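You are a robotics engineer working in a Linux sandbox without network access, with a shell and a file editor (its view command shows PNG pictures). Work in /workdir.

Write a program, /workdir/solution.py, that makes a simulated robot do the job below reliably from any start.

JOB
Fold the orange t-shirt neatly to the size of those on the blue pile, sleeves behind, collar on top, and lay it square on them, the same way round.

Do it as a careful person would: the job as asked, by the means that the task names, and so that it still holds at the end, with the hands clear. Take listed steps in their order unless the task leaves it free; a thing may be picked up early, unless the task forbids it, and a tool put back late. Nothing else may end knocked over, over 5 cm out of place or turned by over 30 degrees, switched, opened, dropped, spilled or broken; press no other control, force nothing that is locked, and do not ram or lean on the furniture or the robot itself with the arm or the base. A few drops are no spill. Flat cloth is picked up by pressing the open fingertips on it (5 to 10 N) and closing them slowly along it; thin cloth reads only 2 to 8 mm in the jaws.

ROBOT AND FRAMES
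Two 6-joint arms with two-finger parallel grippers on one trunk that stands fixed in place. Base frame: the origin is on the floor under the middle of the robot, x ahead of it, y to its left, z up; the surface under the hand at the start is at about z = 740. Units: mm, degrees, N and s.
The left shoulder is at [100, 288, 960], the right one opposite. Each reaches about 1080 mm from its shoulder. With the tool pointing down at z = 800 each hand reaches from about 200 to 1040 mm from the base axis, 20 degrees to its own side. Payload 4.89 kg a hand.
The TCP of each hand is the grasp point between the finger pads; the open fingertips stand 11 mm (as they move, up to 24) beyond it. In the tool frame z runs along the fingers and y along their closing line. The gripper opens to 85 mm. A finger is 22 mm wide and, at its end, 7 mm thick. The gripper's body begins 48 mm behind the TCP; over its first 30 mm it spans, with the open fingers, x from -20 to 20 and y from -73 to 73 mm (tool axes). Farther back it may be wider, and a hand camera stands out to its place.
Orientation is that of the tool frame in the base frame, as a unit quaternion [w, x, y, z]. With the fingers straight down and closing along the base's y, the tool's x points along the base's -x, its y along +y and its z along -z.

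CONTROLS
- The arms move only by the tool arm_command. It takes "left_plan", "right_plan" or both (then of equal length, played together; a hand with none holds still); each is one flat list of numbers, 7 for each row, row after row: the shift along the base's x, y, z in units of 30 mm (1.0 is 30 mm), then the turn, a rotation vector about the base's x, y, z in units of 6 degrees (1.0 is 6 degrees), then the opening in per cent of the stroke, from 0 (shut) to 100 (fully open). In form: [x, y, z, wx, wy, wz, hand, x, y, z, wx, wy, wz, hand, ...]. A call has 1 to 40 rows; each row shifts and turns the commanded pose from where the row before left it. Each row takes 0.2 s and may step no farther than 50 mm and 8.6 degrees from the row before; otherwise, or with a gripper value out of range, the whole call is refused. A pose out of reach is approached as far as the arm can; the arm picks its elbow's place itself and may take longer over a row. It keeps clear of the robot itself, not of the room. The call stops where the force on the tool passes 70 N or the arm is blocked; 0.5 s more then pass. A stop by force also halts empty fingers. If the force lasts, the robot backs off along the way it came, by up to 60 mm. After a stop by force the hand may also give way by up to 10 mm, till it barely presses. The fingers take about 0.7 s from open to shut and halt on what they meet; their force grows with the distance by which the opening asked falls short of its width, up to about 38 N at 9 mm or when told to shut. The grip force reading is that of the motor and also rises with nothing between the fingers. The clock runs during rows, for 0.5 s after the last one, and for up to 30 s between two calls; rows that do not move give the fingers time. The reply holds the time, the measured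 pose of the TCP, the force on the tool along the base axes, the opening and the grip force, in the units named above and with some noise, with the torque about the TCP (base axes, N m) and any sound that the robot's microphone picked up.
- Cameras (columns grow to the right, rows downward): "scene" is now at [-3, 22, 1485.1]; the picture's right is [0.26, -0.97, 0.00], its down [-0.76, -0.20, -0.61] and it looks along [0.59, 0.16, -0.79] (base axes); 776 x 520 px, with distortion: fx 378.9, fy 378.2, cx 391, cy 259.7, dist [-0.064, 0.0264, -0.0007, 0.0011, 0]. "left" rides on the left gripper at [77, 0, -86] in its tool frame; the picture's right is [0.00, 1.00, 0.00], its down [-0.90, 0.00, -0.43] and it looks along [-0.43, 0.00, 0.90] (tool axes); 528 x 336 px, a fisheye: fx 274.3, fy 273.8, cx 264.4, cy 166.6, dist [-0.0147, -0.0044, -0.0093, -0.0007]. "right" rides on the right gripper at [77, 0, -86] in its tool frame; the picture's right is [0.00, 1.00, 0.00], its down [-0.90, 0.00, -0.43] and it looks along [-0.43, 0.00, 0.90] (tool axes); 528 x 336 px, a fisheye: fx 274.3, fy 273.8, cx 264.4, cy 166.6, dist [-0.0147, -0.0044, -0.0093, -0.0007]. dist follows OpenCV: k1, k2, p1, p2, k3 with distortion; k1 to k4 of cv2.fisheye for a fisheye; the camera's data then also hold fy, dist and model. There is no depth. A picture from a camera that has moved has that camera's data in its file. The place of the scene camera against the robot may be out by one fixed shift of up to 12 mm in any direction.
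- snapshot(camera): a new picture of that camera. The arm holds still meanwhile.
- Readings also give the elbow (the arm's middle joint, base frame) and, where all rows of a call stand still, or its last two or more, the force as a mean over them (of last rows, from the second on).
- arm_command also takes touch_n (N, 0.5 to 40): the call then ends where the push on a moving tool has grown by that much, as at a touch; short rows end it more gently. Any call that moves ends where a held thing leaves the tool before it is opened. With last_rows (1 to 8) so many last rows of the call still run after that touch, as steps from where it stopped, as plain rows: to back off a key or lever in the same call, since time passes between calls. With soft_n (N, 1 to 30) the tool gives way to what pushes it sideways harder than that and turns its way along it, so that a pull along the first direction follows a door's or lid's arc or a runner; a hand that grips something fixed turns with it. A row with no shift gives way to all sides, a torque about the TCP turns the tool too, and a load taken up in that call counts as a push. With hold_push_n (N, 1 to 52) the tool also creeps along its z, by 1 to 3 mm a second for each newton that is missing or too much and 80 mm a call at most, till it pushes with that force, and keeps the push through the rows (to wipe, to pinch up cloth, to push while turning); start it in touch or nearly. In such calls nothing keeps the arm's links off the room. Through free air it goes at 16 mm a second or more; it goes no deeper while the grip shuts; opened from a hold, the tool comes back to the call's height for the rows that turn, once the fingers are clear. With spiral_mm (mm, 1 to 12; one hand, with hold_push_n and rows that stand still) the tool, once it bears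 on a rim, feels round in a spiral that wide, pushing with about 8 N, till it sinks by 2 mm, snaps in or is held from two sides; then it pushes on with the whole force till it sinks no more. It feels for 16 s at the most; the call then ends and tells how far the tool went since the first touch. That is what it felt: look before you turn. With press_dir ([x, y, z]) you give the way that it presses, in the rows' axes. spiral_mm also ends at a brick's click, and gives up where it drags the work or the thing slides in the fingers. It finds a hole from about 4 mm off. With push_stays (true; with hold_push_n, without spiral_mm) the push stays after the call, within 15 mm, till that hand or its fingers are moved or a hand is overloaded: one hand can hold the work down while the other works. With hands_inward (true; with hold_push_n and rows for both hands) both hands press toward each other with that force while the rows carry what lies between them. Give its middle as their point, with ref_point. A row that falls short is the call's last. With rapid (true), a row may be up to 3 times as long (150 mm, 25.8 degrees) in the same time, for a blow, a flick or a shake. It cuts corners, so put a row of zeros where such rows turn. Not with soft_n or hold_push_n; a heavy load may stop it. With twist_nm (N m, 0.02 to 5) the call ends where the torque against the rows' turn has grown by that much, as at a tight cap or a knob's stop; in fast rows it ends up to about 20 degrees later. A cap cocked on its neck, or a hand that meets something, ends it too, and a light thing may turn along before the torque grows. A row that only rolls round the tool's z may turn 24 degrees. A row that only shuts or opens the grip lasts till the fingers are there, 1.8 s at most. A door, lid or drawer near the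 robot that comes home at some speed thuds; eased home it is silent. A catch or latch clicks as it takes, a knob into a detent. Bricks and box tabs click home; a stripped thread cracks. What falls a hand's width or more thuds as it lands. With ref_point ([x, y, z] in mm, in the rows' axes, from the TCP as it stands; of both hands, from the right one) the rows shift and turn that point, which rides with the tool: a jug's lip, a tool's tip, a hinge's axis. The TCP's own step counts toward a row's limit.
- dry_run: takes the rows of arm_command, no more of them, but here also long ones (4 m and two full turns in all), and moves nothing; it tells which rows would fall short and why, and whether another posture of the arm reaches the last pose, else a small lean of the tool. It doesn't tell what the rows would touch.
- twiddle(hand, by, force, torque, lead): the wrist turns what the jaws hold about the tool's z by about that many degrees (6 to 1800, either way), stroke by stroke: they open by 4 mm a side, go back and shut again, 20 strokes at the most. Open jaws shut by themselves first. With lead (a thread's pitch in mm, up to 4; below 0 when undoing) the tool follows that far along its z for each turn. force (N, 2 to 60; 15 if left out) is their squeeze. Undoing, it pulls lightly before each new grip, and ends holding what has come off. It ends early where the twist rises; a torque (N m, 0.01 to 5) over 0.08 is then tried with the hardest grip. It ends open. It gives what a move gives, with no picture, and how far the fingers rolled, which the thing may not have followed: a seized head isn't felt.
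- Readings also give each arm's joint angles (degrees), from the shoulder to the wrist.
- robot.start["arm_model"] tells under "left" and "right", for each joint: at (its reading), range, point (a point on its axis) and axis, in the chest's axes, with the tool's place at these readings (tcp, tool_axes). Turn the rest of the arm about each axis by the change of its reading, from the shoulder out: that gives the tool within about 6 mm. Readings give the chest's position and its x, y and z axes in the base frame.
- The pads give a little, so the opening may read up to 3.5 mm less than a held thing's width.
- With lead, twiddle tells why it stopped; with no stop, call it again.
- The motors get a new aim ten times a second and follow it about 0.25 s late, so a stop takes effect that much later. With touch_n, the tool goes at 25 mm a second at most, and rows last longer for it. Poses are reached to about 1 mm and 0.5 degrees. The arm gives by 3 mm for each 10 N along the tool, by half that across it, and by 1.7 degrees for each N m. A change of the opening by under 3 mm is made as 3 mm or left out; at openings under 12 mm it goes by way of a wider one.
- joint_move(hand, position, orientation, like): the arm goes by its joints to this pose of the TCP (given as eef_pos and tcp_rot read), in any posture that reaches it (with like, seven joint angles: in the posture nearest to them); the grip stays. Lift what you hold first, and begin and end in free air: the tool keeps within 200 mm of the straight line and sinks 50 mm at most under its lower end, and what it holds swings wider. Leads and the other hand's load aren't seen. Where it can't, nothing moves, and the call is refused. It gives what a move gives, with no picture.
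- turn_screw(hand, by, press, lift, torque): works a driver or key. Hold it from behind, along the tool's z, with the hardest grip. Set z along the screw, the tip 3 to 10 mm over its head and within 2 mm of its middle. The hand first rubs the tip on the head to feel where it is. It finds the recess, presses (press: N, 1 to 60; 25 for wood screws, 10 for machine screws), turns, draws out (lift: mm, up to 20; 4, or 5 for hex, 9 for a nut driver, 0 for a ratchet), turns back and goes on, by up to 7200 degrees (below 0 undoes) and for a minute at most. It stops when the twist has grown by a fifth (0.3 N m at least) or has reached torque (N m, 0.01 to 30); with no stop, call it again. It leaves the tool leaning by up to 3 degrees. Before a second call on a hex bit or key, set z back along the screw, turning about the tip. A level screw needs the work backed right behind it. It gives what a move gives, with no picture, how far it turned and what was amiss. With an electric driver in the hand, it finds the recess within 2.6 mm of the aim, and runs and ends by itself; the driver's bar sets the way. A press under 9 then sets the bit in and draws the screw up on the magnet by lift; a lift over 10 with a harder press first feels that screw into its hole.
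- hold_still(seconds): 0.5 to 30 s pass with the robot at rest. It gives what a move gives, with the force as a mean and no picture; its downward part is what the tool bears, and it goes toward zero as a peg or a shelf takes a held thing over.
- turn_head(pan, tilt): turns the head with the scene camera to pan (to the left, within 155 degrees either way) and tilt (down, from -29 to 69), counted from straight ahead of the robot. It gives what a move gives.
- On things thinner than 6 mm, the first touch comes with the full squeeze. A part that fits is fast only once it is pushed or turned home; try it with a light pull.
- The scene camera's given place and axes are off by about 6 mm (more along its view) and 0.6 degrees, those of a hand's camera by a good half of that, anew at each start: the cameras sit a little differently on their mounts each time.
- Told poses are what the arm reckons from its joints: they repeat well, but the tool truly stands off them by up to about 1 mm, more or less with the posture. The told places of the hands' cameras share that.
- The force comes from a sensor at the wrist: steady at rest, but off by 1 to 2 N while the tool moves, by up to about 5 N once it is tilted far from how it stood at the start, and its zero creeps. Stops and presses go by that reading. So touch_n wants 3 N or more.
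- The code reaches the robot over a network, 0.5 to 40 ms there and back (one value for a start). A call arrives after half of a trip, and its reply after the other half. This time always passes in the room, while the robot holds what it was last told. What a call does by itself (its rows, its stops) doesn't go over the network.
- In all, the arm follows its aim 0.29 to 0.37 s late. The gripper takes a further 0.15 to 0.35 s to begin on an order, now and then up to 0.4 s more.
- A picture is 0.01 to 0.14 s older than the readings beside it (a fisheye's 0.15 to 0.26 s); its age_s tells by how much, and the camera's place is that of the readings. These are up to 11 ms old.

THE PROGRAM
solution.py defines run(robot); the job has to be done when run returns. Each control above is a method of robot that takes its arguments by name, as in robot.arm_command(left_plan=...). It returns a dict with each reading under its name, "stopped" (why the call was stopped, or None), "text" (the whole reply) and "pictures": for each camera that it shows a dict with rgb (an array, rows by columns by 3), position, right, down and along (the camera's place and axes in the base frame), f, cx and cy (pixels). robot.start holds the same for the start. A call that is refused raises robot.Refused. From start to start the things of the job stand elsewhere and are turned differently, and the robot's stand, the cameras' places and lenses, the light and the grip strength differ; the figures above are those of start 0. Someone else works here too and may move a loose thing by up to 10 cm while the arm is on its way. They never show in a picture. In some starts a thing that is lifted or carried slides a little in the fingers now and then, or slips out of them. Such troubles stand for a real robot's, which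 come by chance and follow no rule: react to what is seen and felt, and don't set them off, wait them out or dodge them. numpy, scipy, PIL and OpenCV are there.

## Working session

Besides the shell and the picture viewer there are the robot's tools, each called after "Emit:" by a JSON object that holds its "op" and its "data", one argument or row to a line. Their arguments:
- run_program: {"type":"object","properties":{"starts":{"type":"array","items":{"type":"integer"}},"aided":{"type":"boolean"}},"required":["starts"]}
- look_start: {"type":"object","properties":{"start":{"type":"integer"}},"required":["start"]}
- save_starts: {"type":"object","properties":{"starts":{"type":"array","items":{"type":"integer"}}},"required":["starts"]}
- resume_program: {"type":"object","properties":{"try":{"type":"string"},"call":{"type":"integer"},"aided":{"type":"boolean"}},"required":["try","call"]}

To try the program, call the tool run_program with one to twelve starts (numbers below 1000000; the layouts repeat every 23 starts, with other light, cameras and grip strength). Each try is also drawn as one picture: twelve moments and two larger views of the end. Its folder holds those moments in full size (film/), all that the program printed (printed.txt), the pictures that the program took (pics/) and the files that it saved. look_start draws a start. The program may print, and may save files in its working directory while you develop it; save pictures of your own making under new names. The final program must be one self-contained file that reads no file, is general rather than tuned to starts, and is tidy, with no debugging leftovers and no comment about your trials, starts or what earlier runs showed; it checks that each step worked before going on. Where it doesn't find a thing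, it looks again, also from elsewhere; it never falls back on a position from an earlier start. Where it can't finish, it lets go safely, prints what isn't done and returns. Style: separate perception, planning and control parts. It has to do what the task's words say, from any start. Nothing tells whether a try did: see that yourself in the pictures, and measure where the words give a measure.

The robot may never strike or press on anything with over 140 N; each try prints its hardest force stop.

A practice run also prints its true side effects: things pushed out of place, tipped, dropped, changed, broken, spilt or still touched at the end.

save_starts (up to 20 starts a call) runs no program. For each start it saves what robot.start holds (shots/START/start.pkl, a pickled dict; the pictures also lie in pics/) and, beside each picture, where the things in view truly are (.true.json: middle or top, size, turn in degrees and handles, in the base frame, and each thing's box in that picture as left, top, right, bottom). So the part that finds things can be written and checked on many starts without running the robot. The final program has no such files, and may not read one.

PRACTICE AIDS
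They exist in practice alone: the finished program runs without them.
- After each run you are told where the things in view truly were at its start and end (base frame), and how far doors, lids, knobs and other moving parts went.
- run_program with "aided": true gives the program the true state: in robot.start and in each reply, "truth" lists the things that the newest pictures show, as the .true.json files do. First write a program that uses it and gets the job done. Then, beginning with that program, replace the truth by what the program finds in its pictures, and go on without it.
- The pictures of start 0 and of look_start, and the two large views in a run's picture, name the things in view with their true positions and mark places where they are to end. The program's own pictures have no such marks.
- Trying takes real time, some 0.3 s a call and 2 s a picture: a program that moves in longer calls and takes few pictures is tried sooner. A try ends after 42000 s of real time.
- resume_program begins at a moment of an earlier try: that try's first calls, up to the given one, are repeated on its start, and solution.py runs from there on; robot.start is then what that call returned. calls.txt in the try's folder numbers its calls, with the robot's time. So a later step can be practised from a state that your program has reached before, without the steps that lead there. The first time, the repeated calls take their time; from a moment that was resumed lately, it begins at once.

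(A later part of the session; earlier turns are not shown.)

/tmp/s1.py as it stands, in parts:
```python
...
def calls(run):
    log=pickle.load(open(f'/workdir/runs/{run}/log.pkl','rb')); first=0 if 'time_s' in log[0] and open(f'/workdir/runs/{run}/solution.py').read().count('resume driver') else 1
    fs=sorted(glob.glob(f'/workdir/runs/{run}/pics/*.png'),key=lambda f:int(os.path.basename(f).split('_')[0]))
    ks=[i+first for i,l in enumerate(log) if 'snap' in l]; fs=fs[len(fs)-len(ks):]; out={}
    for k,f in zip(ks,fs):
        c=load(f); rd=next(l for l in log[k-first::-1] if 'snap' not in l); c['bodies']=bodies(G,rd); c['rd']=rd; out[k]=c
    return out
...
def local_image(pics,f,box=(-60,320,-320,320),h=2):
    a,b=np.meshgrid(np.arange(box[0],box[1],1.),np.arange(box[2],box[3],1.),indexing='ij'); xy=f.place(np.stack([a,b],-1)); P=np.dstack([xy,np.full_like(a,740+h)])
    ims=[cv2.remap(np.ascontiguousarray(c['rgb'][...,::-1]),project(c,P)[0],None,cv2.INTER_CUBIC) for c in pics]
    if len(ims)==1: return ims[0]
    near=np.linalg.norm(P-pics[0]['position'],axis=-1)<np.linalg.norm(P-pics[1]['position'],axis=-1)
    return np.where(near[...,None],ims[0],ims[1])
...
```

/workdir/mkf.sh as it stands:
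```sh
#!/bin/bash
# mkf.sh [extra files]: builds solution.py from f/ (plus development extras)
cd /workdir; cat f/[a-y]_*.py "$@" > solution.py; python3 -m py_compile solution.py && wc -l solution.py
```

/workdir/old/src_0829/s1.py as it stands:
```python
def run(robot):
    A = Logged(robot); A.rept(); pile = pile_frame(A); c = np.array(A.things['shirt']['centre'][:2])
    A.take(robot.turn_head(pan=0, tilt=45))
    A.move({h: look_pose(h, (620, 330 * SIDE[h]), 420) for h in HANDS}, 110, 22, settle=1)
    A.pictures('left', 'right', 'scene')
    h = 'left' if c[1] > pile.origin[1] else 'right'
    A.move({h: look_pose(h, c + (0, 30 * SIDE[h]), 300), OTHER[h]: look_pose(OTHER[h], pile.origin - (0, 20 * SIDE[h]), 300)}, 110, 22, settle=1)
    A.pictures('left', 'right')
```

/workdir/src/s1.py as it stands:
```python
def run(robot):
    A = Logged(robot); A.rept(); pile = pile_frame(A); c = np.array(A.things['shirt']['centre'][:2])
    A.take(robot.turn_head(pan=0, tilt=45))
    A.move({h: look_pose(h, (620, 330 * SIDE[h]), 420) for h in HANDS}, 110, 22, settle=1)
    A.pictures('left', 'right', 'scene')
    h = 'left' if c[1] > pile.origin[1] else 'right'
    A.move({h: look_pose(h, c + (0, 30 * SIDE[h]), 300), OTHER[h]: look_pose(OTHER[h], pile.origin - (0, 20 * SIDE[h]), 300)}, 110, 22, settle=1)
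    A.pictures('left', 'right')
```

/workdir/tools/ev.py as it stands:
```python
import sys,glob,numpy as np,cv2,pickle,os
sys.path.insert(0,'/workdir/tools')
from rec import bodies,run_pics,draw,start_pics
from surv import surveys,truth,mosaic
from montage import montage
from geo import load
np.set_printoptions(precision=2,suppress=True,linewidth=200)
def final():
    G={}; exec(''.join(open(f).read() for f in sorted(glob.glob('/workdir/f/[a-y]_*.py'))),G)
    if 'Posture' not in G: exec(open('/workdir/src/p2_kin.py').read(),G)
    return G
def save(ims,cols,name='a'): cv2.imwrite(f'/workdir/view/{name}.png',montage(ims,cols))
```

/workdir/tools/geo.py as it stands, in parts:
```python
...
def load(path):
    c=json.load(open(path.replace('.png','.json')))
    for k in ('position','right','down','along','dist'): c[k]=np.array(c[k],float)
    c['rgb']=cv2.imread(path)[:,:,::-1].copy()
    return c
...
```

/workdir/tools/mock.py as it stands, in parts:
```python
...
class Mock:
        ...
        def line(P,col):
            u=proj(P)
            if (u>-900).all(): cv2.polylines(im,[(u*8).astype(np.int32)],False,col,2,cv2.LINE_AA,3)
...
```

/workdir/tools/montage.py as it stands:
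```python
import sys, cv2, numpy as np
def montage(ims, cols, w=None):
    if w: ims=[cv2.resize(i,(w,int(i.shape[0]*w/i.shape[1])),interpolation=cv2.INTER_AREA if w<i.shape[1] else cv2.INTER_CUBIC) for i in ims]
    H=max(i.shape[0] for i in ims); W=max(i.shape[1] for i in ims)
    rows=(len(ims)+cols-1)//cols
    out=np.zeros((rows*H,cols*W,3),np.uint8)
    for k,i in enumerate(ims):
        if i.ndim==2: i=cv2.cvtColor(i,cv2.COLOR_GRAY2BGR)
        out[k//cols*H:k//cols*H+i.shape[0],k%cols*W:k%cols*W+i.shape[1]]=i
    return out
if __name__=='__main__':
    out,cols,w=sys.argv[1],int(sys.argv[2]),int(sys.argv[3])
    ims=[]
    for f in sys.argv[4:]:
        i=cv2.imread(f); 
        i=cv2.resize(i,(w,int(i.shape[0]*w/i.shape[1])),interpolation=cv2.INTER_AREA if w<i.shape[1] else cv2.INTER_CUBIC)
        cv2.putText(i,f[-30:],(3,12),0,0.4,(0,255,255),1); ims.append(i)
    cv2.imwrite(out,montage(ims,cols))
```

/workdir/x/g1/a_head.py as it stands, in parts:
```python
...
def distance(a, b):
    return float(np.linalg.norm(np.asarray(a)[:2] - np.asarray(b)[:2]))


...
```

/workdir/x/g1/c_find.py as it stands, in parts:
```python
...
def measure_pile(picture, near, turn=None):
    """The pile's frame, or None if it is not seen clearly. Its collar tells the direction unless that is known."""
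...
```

View /workdir/view/a.png

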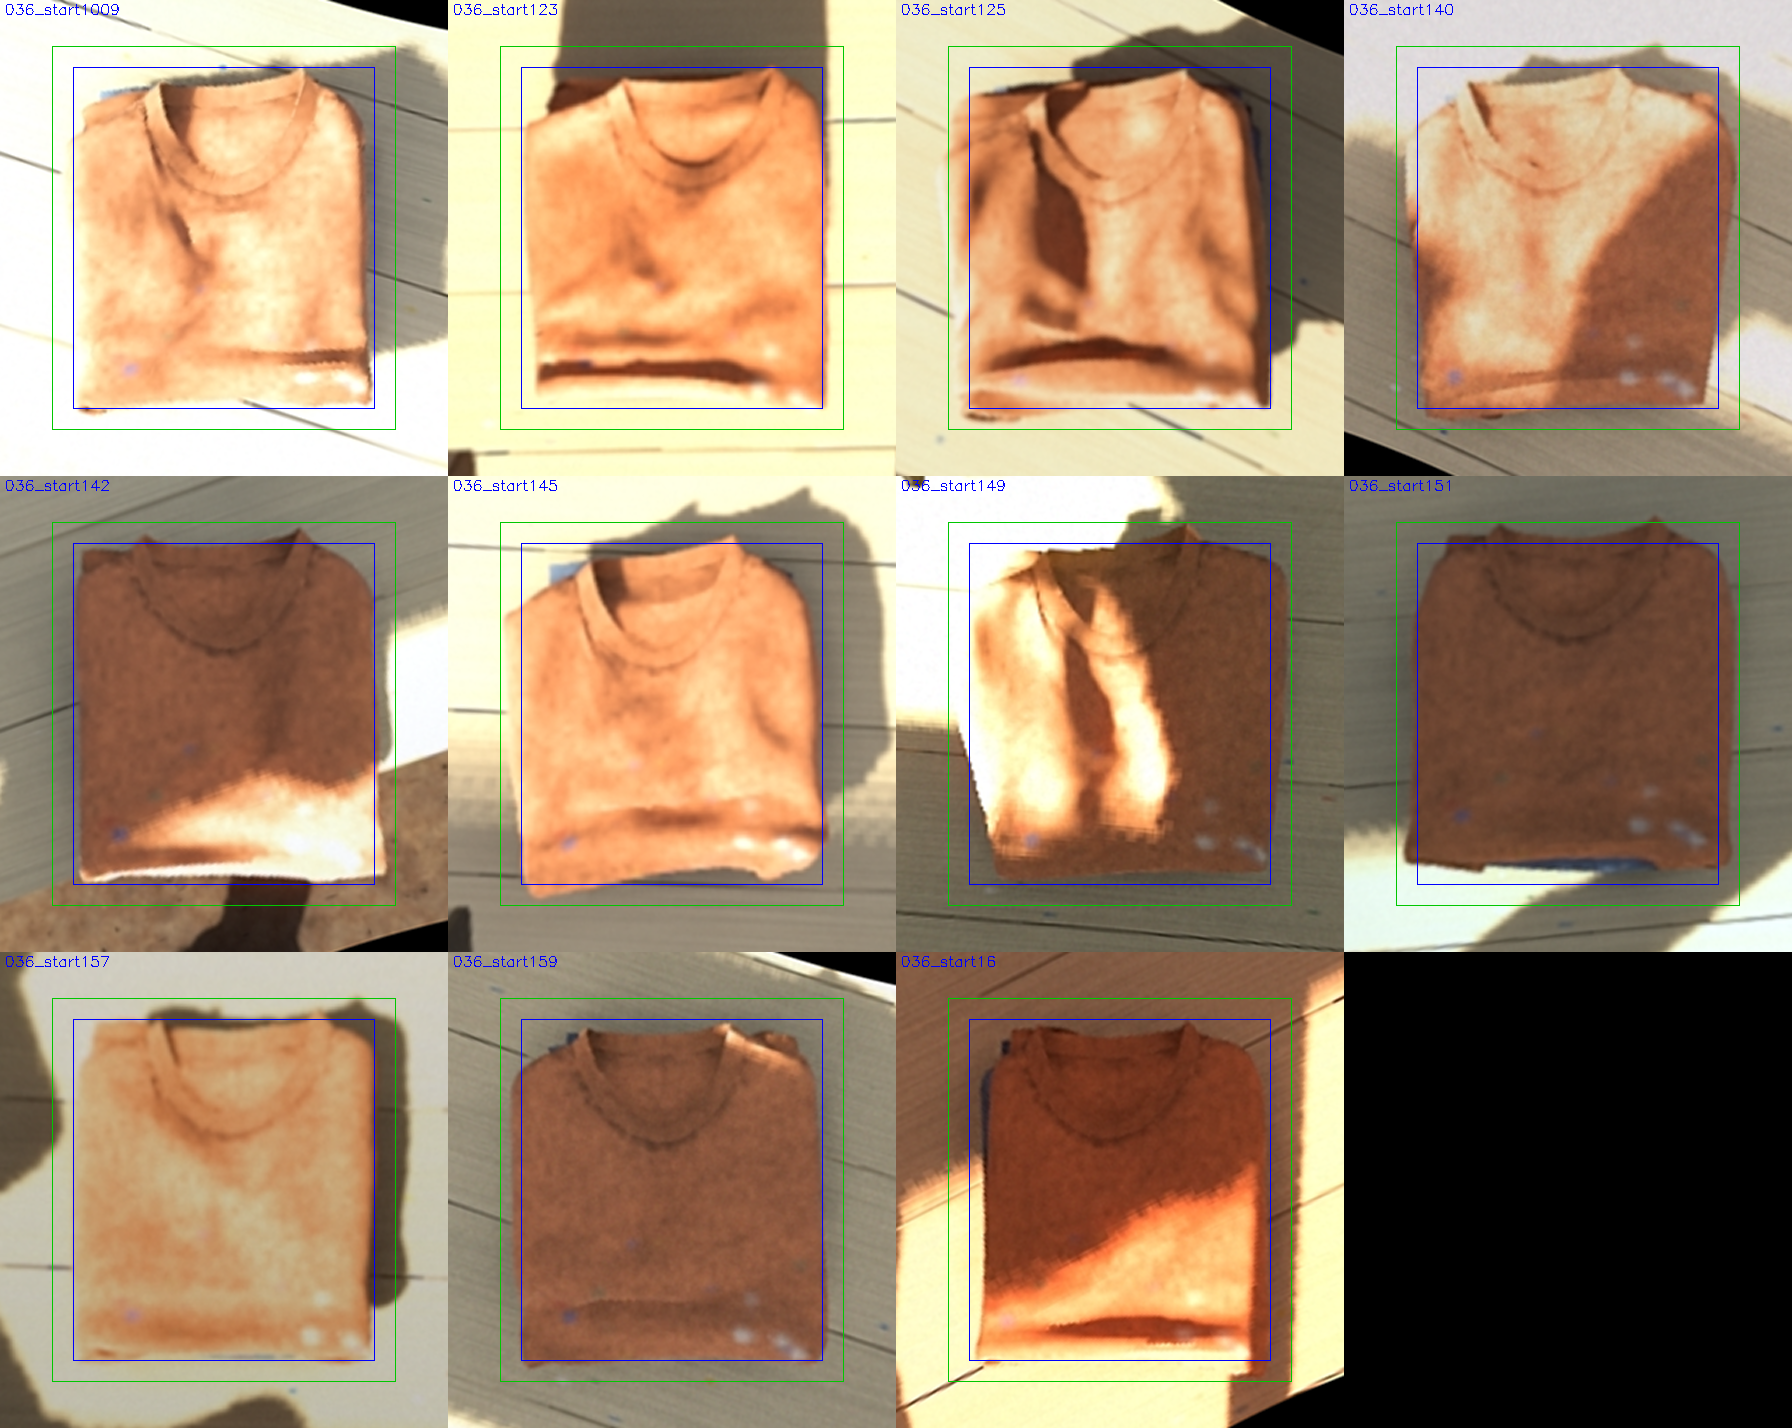

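```bash
cd /workdir; ./mkf.sh; cp -r f old/f_1330; python3 -m pyflakes solution.py 2>&1 | head; for n in 0 20; do EASY=1 timeout 500 python3 tools/mock.py $n 2>&1 | tail -2; done; grep -n "open(\|pickle\|truth\|dbg" solution.py; awk 'length>140' solution.py | wc -l; md5sum solution.py
```

```text
1341 solution.py
python3.13: No module named pyflakes
The shirt measures 244 by 215 mm and lies within 0 mm of the pile's edges.
END 0 t123 awake84 pics31 along -110.0 72.0 across -101.0 110.0 neck [ -5. -93.] issues 0 pile moved [0. 0.]
The shirt measures 244 by 215 mm and lies within 0 mm of the pile's edges.
END 20 t141 awake94 pics32 along -193.0 99.0 across -101.0 102.0 neck [68. -1.] issues 0 pile moved [-2. -1.]
1
81bc0ebee097550f0ed8485c733903a4  solution.py
```

Emit:
{"op": "run_program", "data": {
  "starts": [200,201,202,203,204,205,206,207,208,209,210,211]
}}

```text
start 200: the program ran to its end; ended at 146 s after 100 calls; force stops 0; side effects: none; picture: runs/037_start200/film.png
truly, at the start (base frame, mm): orange t-shirt middle [527.0, 16.0, 770.0], its own corners (two of the hem, then the upper outer ends) [[446.0, 18.0, 742.0], [522.0, -15.0, 745.0], [535.0, -70.0, 741.0], [452.0, 90.0, 741.0]], the middle of its top edge [629.0, 15.0, 749.0], 17% lying open; folded t-shirt middle [592.0, -249.0, 771.0], turned -118.0 degrees; folded t-shirt middle [586.0, -250.0, 750.0], turned -120.0 degrees
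truly, at the end (base frame, mm): orange t-shirt middle [583.0, -246.0, 793.0], its own corners (two of the hem, then the upper outer ends) [[673.0, -250.0, 783.0], [676.0, -329.0, 784.0], [579.0, -276.0, 782.0], [651.0, -200.0, 782.0]], the middle of its top edge [673.0, -356.0, 793.0], 28% lying open; folded t-shirt middle [592.0, -249.0, 771.0], turned -118.0 degrees; folded t-shirt middle [586.0, -250.0, 750.0], turned -120.0 degrees
The shirt measures 243 by 227 mm and lies within 16 mm of the pile's edges.

start 201: the program ran to its end; ended at 145 s after 101 calls; force stops 0; side effects: none; picture: runs/037_start201/film.png
truly, at the start (base frame, mm): orange t-shirt middle [599.0, 117.0, 770.0], its own corners (two of the hem, then the upper outer ends) [[530.0, 159.0, 742.0], [580.0, 93.0, 745.0], [563.0, 39.0, 741.0], [571.0, 219.0, 741.0]], the middle of its top edge [686.0, 66.0, 749.0], 18% lying open; folded t-shirt middle [606.0, -240.0, 771.0], turned -101.0 degrees; folded t-shirt middle [603.0, -254.0, 750.0], turned -103.0 degrees
truly, at the end (base frame, mm): orange t-shirt middle [599.0, -242.0, 793.0], its own corners (two of the hem, then the upper outer ends) [[708.0, -231.0, 784.0], [698.0, -300.0, 783.0], [600.0, -306.0, 782.0], [612.0, -255.0, 782.0]], the middle of its top edge [726.0, -263.0, 796.0], 27% lying open; folded t-shirt middle [606.0, -240.0, 771.0], turned -101.0 degrees; folded t-shirt middle [603.0, -254.0, 750.0], turned -103.0 degrees
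The shirt measures 240 by 209 mm and lies within 7 mm of the pile's edges.

start 202: the program ran to its end; ended at 523 s after 344 calls; force stops 0; side effects: none; picture: runs/037_start202/film.png
truly, at the start (base frame, mm): orange t-shirt middle [814.0, 19.0, 770.0], its own corners (two of the hem, then the upper outer ends) [[892.0, 2.0, 742.0], [824.0, 48.0, 745.0], [822.0, 105.0, 741.0], [873.0, -68.0, 741.0]], the middle of its top edge [714.0, 39.0, 749.0], 18% lying open
truly, at the end (base frame, mm): orange t-shirt middle [819.0, 326.0, 793.0], its own corners (two of the hem, then the upper outer ends) [[709.0, 273.0, 783.0], [725.0, 351.0, 785.0], [811.0, 393.0, 782.0], [791.0, 325.0, 782.0]], the middle of its top edge [691.0, 327.0, 792.0], 27% lying open; folded t-shirt middle [807.0, 333.0, 771.0], turned 87.0 degrees
Setback: the shirt did not open out.
Setback: the shirt hung doubled.
Setback: the shirt did not open out.
Setback: the shirt did not open out.
Setback: the shirt lies face up.
Setback: the shirt did not open out.
Setback: the shirt lies face up.
The shirt measures 239 by 217 mm and lies within 12 mm of the pile's edges.

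start 203: the program ran to its end; ended at 168 s after 109 calls; force stops 0; side effects: none; picture: runs/037_start203/film.png
truly, at the start (base frame, mm): orange t-shirt middle [843.0, 155.0, 770.0], its own corners (two of the hem, then the upper outer ends) [[777.0, 202.0, 742.0], [822.0, 132.0, 745.0], [801.0, 79.0, 741.0], [822.0, 258.0, 741.0]], the middle of its top edge [926.0, 97.0, 749.0], 18% lying open
truly, at the end (base frame, mm): orange t-shirt middle [826.0, -267.0, 794.0], its own corners (two of the hem, then the upper outer ends) [[929.0, -234.0, 783.0], [948.0, -320.0, 783.0], [835.0, -307.0, 782.0], [861.0, -269.0, 791.0]], the middle of its top edge [953.0, -277.0, 792.0], 27% lying open
The shirt measures 240 by 216 mm and lies within 9 mm of the pile's edges.

start 204: the program ran to its end; ended at 170 s after 112 calls; force stops 0; side effects: none; picture: runs/037_start204/film.png
truly, at the start (base frame, mm): orange t-shirt middle [757.0, 75.0, 770.0], its own corners (two of the hem, then the upper outer ends) [[830.0, 42.0, 742.0], [772.0, 102.0, 745.0], [783.0, 158.0, 741.0], [796.0, -22.0, 741.0]], the middle of its top edge [663.0, 116.0, 749.0], 18% lying open; folded t-shirt middle [699.0, 477.0, 771.0], turned 107.0 degrees; folded t-shirt middle [697.0, 479.0, 750.0], turned 104.0 degrees
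truly, at the end (base frame, mm): orange t-shirt middle [710.0, 488.0, 793.0], its own corners (two of the hem, then the upper outer ends) [[627.0, 408.0, 790.0], [604.0, 489.0, 785.0], [668.0, 562.0, 782.0], [689.0, 498.0, 786.0]], the middle of its top edge [591.0, 445.0, 789.0], 27% lying open; folded t-shirt middle [696.0, 479.0, 771.0], turned 107.0 degrees; folded t-shirt middle [685.0, 480.0, 750.0], turned 106.0 degrees
The shirt measures 240 by 208 mm and lies within 8 mm of the pile's edges.

start 205: the program ran to its end; ended at 157 s after 110 calls; force stops 0; side effects: none; picture: runs/037_start205/film.png
truly, at the start (base frame, mm): orange t-shirt middle [808.0, 14.0, 770.0], its own corners (two of the hem, then the upper outer ends) [[888.0, 5.0, 742.0], [815.0, 44.0, 745.0], [808.0, 101.0, 741.0], [876.0, -66.0, 741.0]], the middle of its top edge [707.0, 24.0, 749.0], 18% lying open; folded t-shirt middle [842.0, 268.0, 771.0], turned 97.0 degrees; folded t-shirt middle [840.0, 271.0, 750.0], turned 94.0 degrees
truly, at the end (base frame, mm): orange t-shirt middle [836.0, 260.0, 792.0], its own corners (two of the hem, then the upper outer ends) [[741.0, 197.0, 783.0], [732.0, 325.0, 783.0], [812.0, 268.0, 782.0], [828.0, 283.0, 788.0]], the middle of its top edge [712.0, 240.0, 791.0], 29% lying open
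The shirt measures 234 by 225 mm and lies within 12 mm of the pile's edges.

start 206: the program ran to its end; ended at 163 s after 111 calls; force stops 0; side effects: none; picture: runs/037_start206/film.png
truly, at the start (base frame, mm): orange t-shirt middle [827.0, 212.0, 770.0], its own corners (two of the hem, then the upper outer ends) [[764.0, 263.0, 742.0], [805.0, 190.0, 745.0], [781.0, 139.0, 741.0], [813.0, 316.0, 741.0]], the middle of its top edge [907.0, 149.0, 749.0], 18% lying open; folded t-shirt middle [775.0, -296.0, 771.0], turned -112.0 degrees; folded t-shirt middle [770.0, -300.0, 750.0], turned -115.0 degrees
truly, at the end (base frame, mm): orange t-shirt middle [748.0, -278.0, 793.0], its own corners (two of the hem, then the upper outer ends) [[886.0, -265.0, 792.0], [820.0, -338.0, 783.0], [712.0, -353.0, 782.0], [777.0, -230.0, 783.0]], the middle of its top edge [872.0, -308.0, 790.0], 28% lying open; folded t-shirt middle [764.0, -287.0, 771.0], turned -109.0 degrees; folded t-shirt middle [762.0, -296.0, 750.0], turned -111.0 degrees
The shirt measures 237 by 216 mm and lies within 6 mm of the pile's edges.

start 207: the program ran to its end; ended at 238 s after 155 calls; force stops 0; side effects: none; picture: runs/037_start207/film.png
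truly, at the start (base frame, mm): orange t-shirt middle [522.0, 150.0, 770.0], its own corners (two of the hem, then the upper outer ends) [[450.0, 184.0, 742.0], [506.0, 124.0, 745.0], [494.0, 68.0, 741.0], [485.0, 248.0, 741.0]], the middle of its top edge [615.0, 107.0, 749.0], 18% lying open; folded t-shirt middle [503.0, -134.0, 771.0], turned -64.0 degrees; folded t-shirt middle [505.0, -141.0, 750.0], turned -66.0 degrees
truly, at the end (base frame, mm): orange t-shirt middle [482.0, -148.0, 794.0], its own corners (two of the hem, then the upper outer ends) [[568.0, -72.0, 783.0], [591.0, -118.0, 789.0], [515.0, -215.0, 782.0], [509.0, -126.0, 783.0]], the middle of its top edge [601.0, -108.0, 799.0], 27% lying open; folded t-shirt middle [503.0, -134.0, 771.0], turned -64.0 degrees
Setback: the shirt did not open out.
Setback: the shirt did not open out.
The shirt measures 241 by 203 mm and lies within 13 mm of the pile's edges.

start 208: the program ran to its end; ended at 147 s after 101 calls; force stops 0; side effects: none; picture: runs/037_start208/film.png
truly, at the start (base frame, mm): orange t-shirt middle [720.0, 133.0, 770.0], its own corners (two of the hem, then the upper outer ends) [[640.0, 142.0, 742.0], [712.0, 103.0, 745.0], [719.0, 46.0, 741.0], [653.0, 213.0, 741.0]], the middle of its top edge [821.0, 122.0, 749.0], 18% lying open; folded t-shirt middle [660.0, -137.0, 771.0], turned -71.0 degrees; folded t-shirt middle [662.0, -139.0, 750.0], turned -74.0 degrees
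truly, at the end (base frame, mm): orange t-shirt middle [650.0, -148.0, 795.0], its own corners (two of the hem, then the upper outer ends) [[723.0, -72.0, 783.0], [753.0, -135.0, 786.0], [677.0, -213.0, 785.0], [655.0, -136.0, 784.0]], the middle of its top edge [769.0, -111.0, 788.0], 27% lying open
The shirt measures 239 by 216 mm and lies within 3 mm of the pile's edges.

start 209: the program ran to its end; ended at 155 s after 106 calls; force stops 0; side effects: none; picture: runs/037_start209/film.png
truly, at the start (base frame, mm): orange t-shirt middle [762.0, -20.0, 770.0], its own corners (two of the hem, then the upper outer ends) [[682.0, -29.0, 742.0], [762.0, -51.0, 745.0], [782.0, -104.0, 741.0], [678.0, 43.0, 741.0]], the middle of its top edge [863.0, -7.0, 749.0], 18% lying open; folded t-shirt middle [819.0, -331.0, 771.0], turned -64.0 degrees; folded t-shirt middle [821.0, -339.0, 750.0], turned -67.0 degrees
truly, at the end (base frame, mm): orange t-shirt middle [803.0, -319.0, 793.0], its own corners (two of the hem, then the upper outer ends) [[896.0, -248.0, 791.0], [915.0, -285.0, 783.0], [859.0, -366.0, 782.0], [798.0, -297.0, 789.0]], the middle of its top edge [910.0, -257.0, 799.0], 28% lying open; folded t-shirt middle [811.0, -320.0, 771.0], turned -62.0 degrees
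The shirt measures 244 by 222 mm and lies within 7 mm of the pile's edges.

start 210: the program ran to its end; ended at 254 s after 171 calls; force stops 0; side effects: none; picture: runs/037_start210/film.png
truly, at the start (base frame, mm): orange t-shirt middle [596.0, 301.0, 770.0], its own corners (two of the hem, then the upper outer ends) [[522.0, 333.0, 742.0], [581.0, 274.0, 745.0], [572.0, 218.0, 741.0], [554.0, 397.0, 741.0]], the middle of its top edge [691.0, 263.0, 749.0], 18% lying open; folded t-shirt middle [650.0, -67.0, 771.0], turned -72.0 degrees; folded t-shirt middle [652.0, -69.0, 750.0], turned -74.0 degrees
truly, at the end (base frame, mm): orange t-shirt middle [645.0, -79.0, 793.0], its own corners (two of the hem, then the upper outer ends) [[722.0, -7.0, 793.0], [763.0, -86.0, 784.0], [667.0, -121.0, 782.0], [687.0, -98.0, 793.0]], the middle of its top edge [773.0, -52.0, 789.0], 27% lying open
Setback: the shirt did not open out.
Setback: the cloth's edge is not where it was.
The shirt measures 238 by 199 mm and lies within 14 mm of the pile's edges.

start 211: the program ran to its end; ended at 183 s after 119 calls; force stops 0; side effects: none; picture: runs/037_start211/film.png
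truly, at the start (base frame, mm): orange t-shirt middle [778.0, -47.0, 770.0], its own corners (two of the hem, then the upper outer ends) [[699.0, -37.0, 742.0], [771.0, -77.0, 745.0], [777.0, -134.0, 741.0], [712.0, 34.0, 741.0]], the middle of its top edge [880.0, -59.0, 749.0], 18% lying open
truly, at the end (base frame, mm): orange t-shirt middle [842.0, -405.0, 792.0], its own corners (two of the hem, then the upper outer ends) [[960.0, -424.0, 782.0], [931.0, -489.0, 783.0], [847.0, -459.0, 782.0], [868.0, -419.0, 783.0]], the middle of its top edge [955.0, -459.0, 789.0], 29% lying open
The shirt measures 251 by 226 mm and lies within 8 mm of the pile's edges.
```

```bash
cd /tmp; ls /workdir/runs/037_start200 /workdir/runs/037_start200/film; ls /workdir/runs/037_start200/pics | tail -4; cat > w7.py <<'E'
"""clean runs: last picture, rectified on the true pile"""
from s1 import *
def rect(im,k,m,col): cv2.rectangle(im,(int(k*(160-107.5-m)),int(k*(170-122-m))),(int(k*(160+107.5+m)),int(k*(170+122+m))),col,1)
ims=[]
for run in sys.argv[1:]:
    fs=sorted(glob.glob(f'/workdir/runs/{run}/pics/*.png'),key=lambda f:int(os.path.basename(f).split('_')[0]))
    c=load(fs[-1]); c['bodies']=[]; near=c['position'][:2]+(15,0); pile=None
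    for f in fs[-2:-9:-1]:
        if 'scene' in f: continue
        p=load(f); p['bodies']=[]
        if abs(p['position'][2]-1160)<25 and distance(p['position'],near)<150:
            pile=measure_pile(p,near)
            if pile: break
    if pile is None: print(run,'no pile'); continue
    k=1.4; im=cv2.resize(local_image([c],pile,(-170,170,-160,160),55),None,fx=k,fy=k,interpolation=cv2.INTER_CUBIC); rect(im,k,0,(255,0,0)); rect(im,k,15,(0,200,0))
    cv2.line(im,(224,30),(224,60),(255,0,0),1); cv2.putText(im,run,(4,14),0,.5,(255,0,0)); ims.append(im); print(run,pile.origin.round(),round(pile.turn,1))
save(ims,4)
E
python3 w7.py $(cd /workdir/runs; ls -d 037_*)
```

```text
/workdir/runs/037_start200:
calls.txt
film
film.png
pics
printed.txt
solution.py

/workdir/runs/037_start200/film:
00_0s.png
01_5s.png
02_18s.png
03_37s.png
04_49s.png
05_61s.png
06_81s.png
07_93s.png
08_106s.png
09_119s.png
10_132s.png
11_146s.png
099_right.json
099_right.png
119_right.json
119_right.png
037_start200 [ 592. -247.] 149.8
037_start201 [ 605. -244.] 168.3
037_start202 [696. 339.] 357.6
037_start203 [ 832. -127.] 182.1
037_start204 [508. 429.] 17.4
037_start205 [720. 247.] 4.7
037_start206 [ 696. -268.] 156.8
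037_start207 [ 501. -133.] 204.7
037_start208 [ 658. -142.] 197.4
037_start209 [ 814. -323.] 205.5
037_start210 [650. -71.] 197.4
037_start211 [ 691. -272.] 159.0
```

View /workdir/view/a.png

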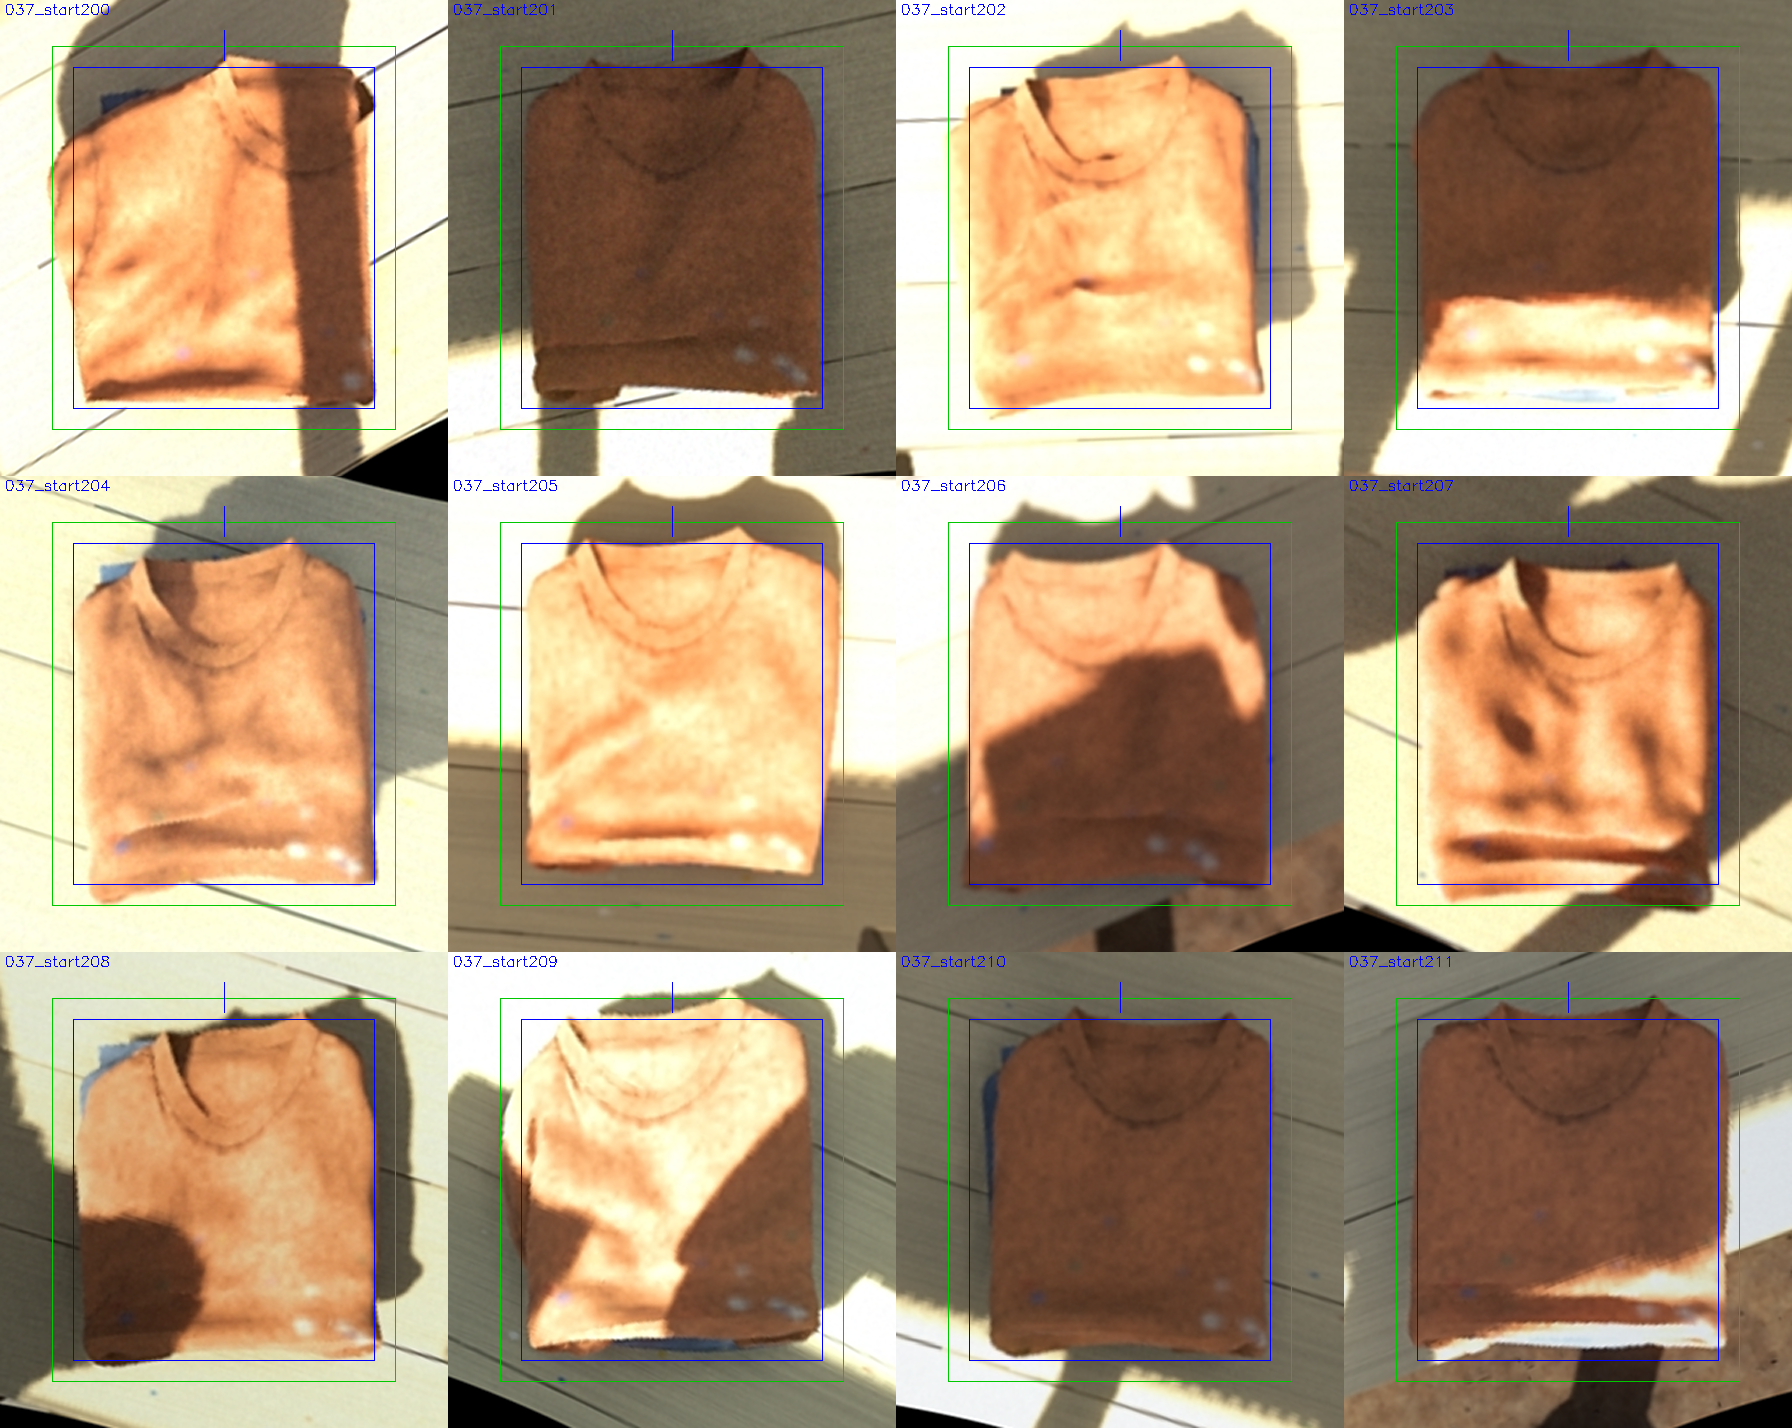

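```bash
cd /workdir; ls; ls f; wc -l f/*; md5sum solution.py; cat runs/037_start200/printed.txt; ls runs/037_start200/pics | head -100; cat /tmp/w7.py
```

```text
__pycache__
f
mk.sh
mkf.sh
old
pics
runs
shots
solution.py
src
start0
tools
view
x
a_head.py
b_see.py
c_find.py
d_plan.py
e_act.py
g_job.py
z_debug.py
  109 f/a_head.py
  251 f/b_see.py
  138 f/c_find.py
  358 f/d_plan.py
  182 f/e_act.py
  303 f/g_job.py
   73 f/z_debug.py
 1414 total
81bc0ebee097550f0ed8485c733903a4  solution.py
The shirt measures 243 by 227 mm and lies within 16 mm of the pile's edges.
000_left.json
000_left.png
000_right.json
000_right.png
000_scene.json
000_scene.png
003_left.json
003_left.png
004_right.json
004_right.png
005_scene.json
005_scene.png
008_left.json
008_left.png
009_right.json
009_right.png
010_scene.json
010_scene.png
012_right.json
012_right.png
014_left.json
014_left.png
017_left.json
017_left.png
024_right.json
024_right.png
026_right.json
026_right.png
036_right.json
036_right.png
039_right.json
039_right.png
051_left.json
051_left.png
052_right.json
052_right.png
055_left.json
055_left.png
056_right.json
056_right.png
064_left.json
064_left.png
065_right.json
065_right.png
070_left.json
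070_left.png
071_right.json
071_right.png
073_left.json
073_left.png
074_right.json
074_right.png
086_right.json
086_right.png
088_left.json
088_left.png
089_right.json
089_right.png
092_left.json
092_left.png
093_right.json
093_right.png
098_left.json
098_left.png
099_right.json
099_right.png
119_right.json
119_right.png
"""clean runs: last picture, rectified on the true pile"""
from s1 import *
def rect(im,k,m,col): cv2.rectangle(im,(int(k*(160-107.5-m)),int(k*(170-122-m))),(int(k*(160+107.5+m)),int(k*(170+122+m))),col,1)
ims=[]
for run in sys.argv[1:]:
    fs=sorted(glob.glob(f'/workdir/runs/{run}/pics/*.png'),key=lambda f:int(os.path.basename(f).split('_')[0]))
    c=load(fs[-1]); c['bodies']=[]; near=c['position'][:2]+(15,0); pile=None
    for f in fs[-2:-9:-1]:
        if 'scene' in f: continue
        p=load(f); p['bodies']=[]
        if abs(p['position'][2]-1160)<25 and distance(p['position'],near)<150:
            pile=measure_pile(p,near)
            if pile: break
    if pile is None: print(run,'no pile'); continue
    k=1.4; im=cv2.resize(local_image([c],pile,(-170,170,-160,160),55),None,fx=k,fy=k,interpolation=cv2.INTER_CUBIC); rect(im,k,0,(255,0,0)); rect(im,k,15,(0,200,0))
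    cv2.line(im,(224,30),(224,60),(255,0,0),1); cv2.putText(im,run,(4,14),0,.5,(255,0,0)); ims.append(im); print(run,pile.origin.round(),round(pile.turn,1))
save(ims,4)
```

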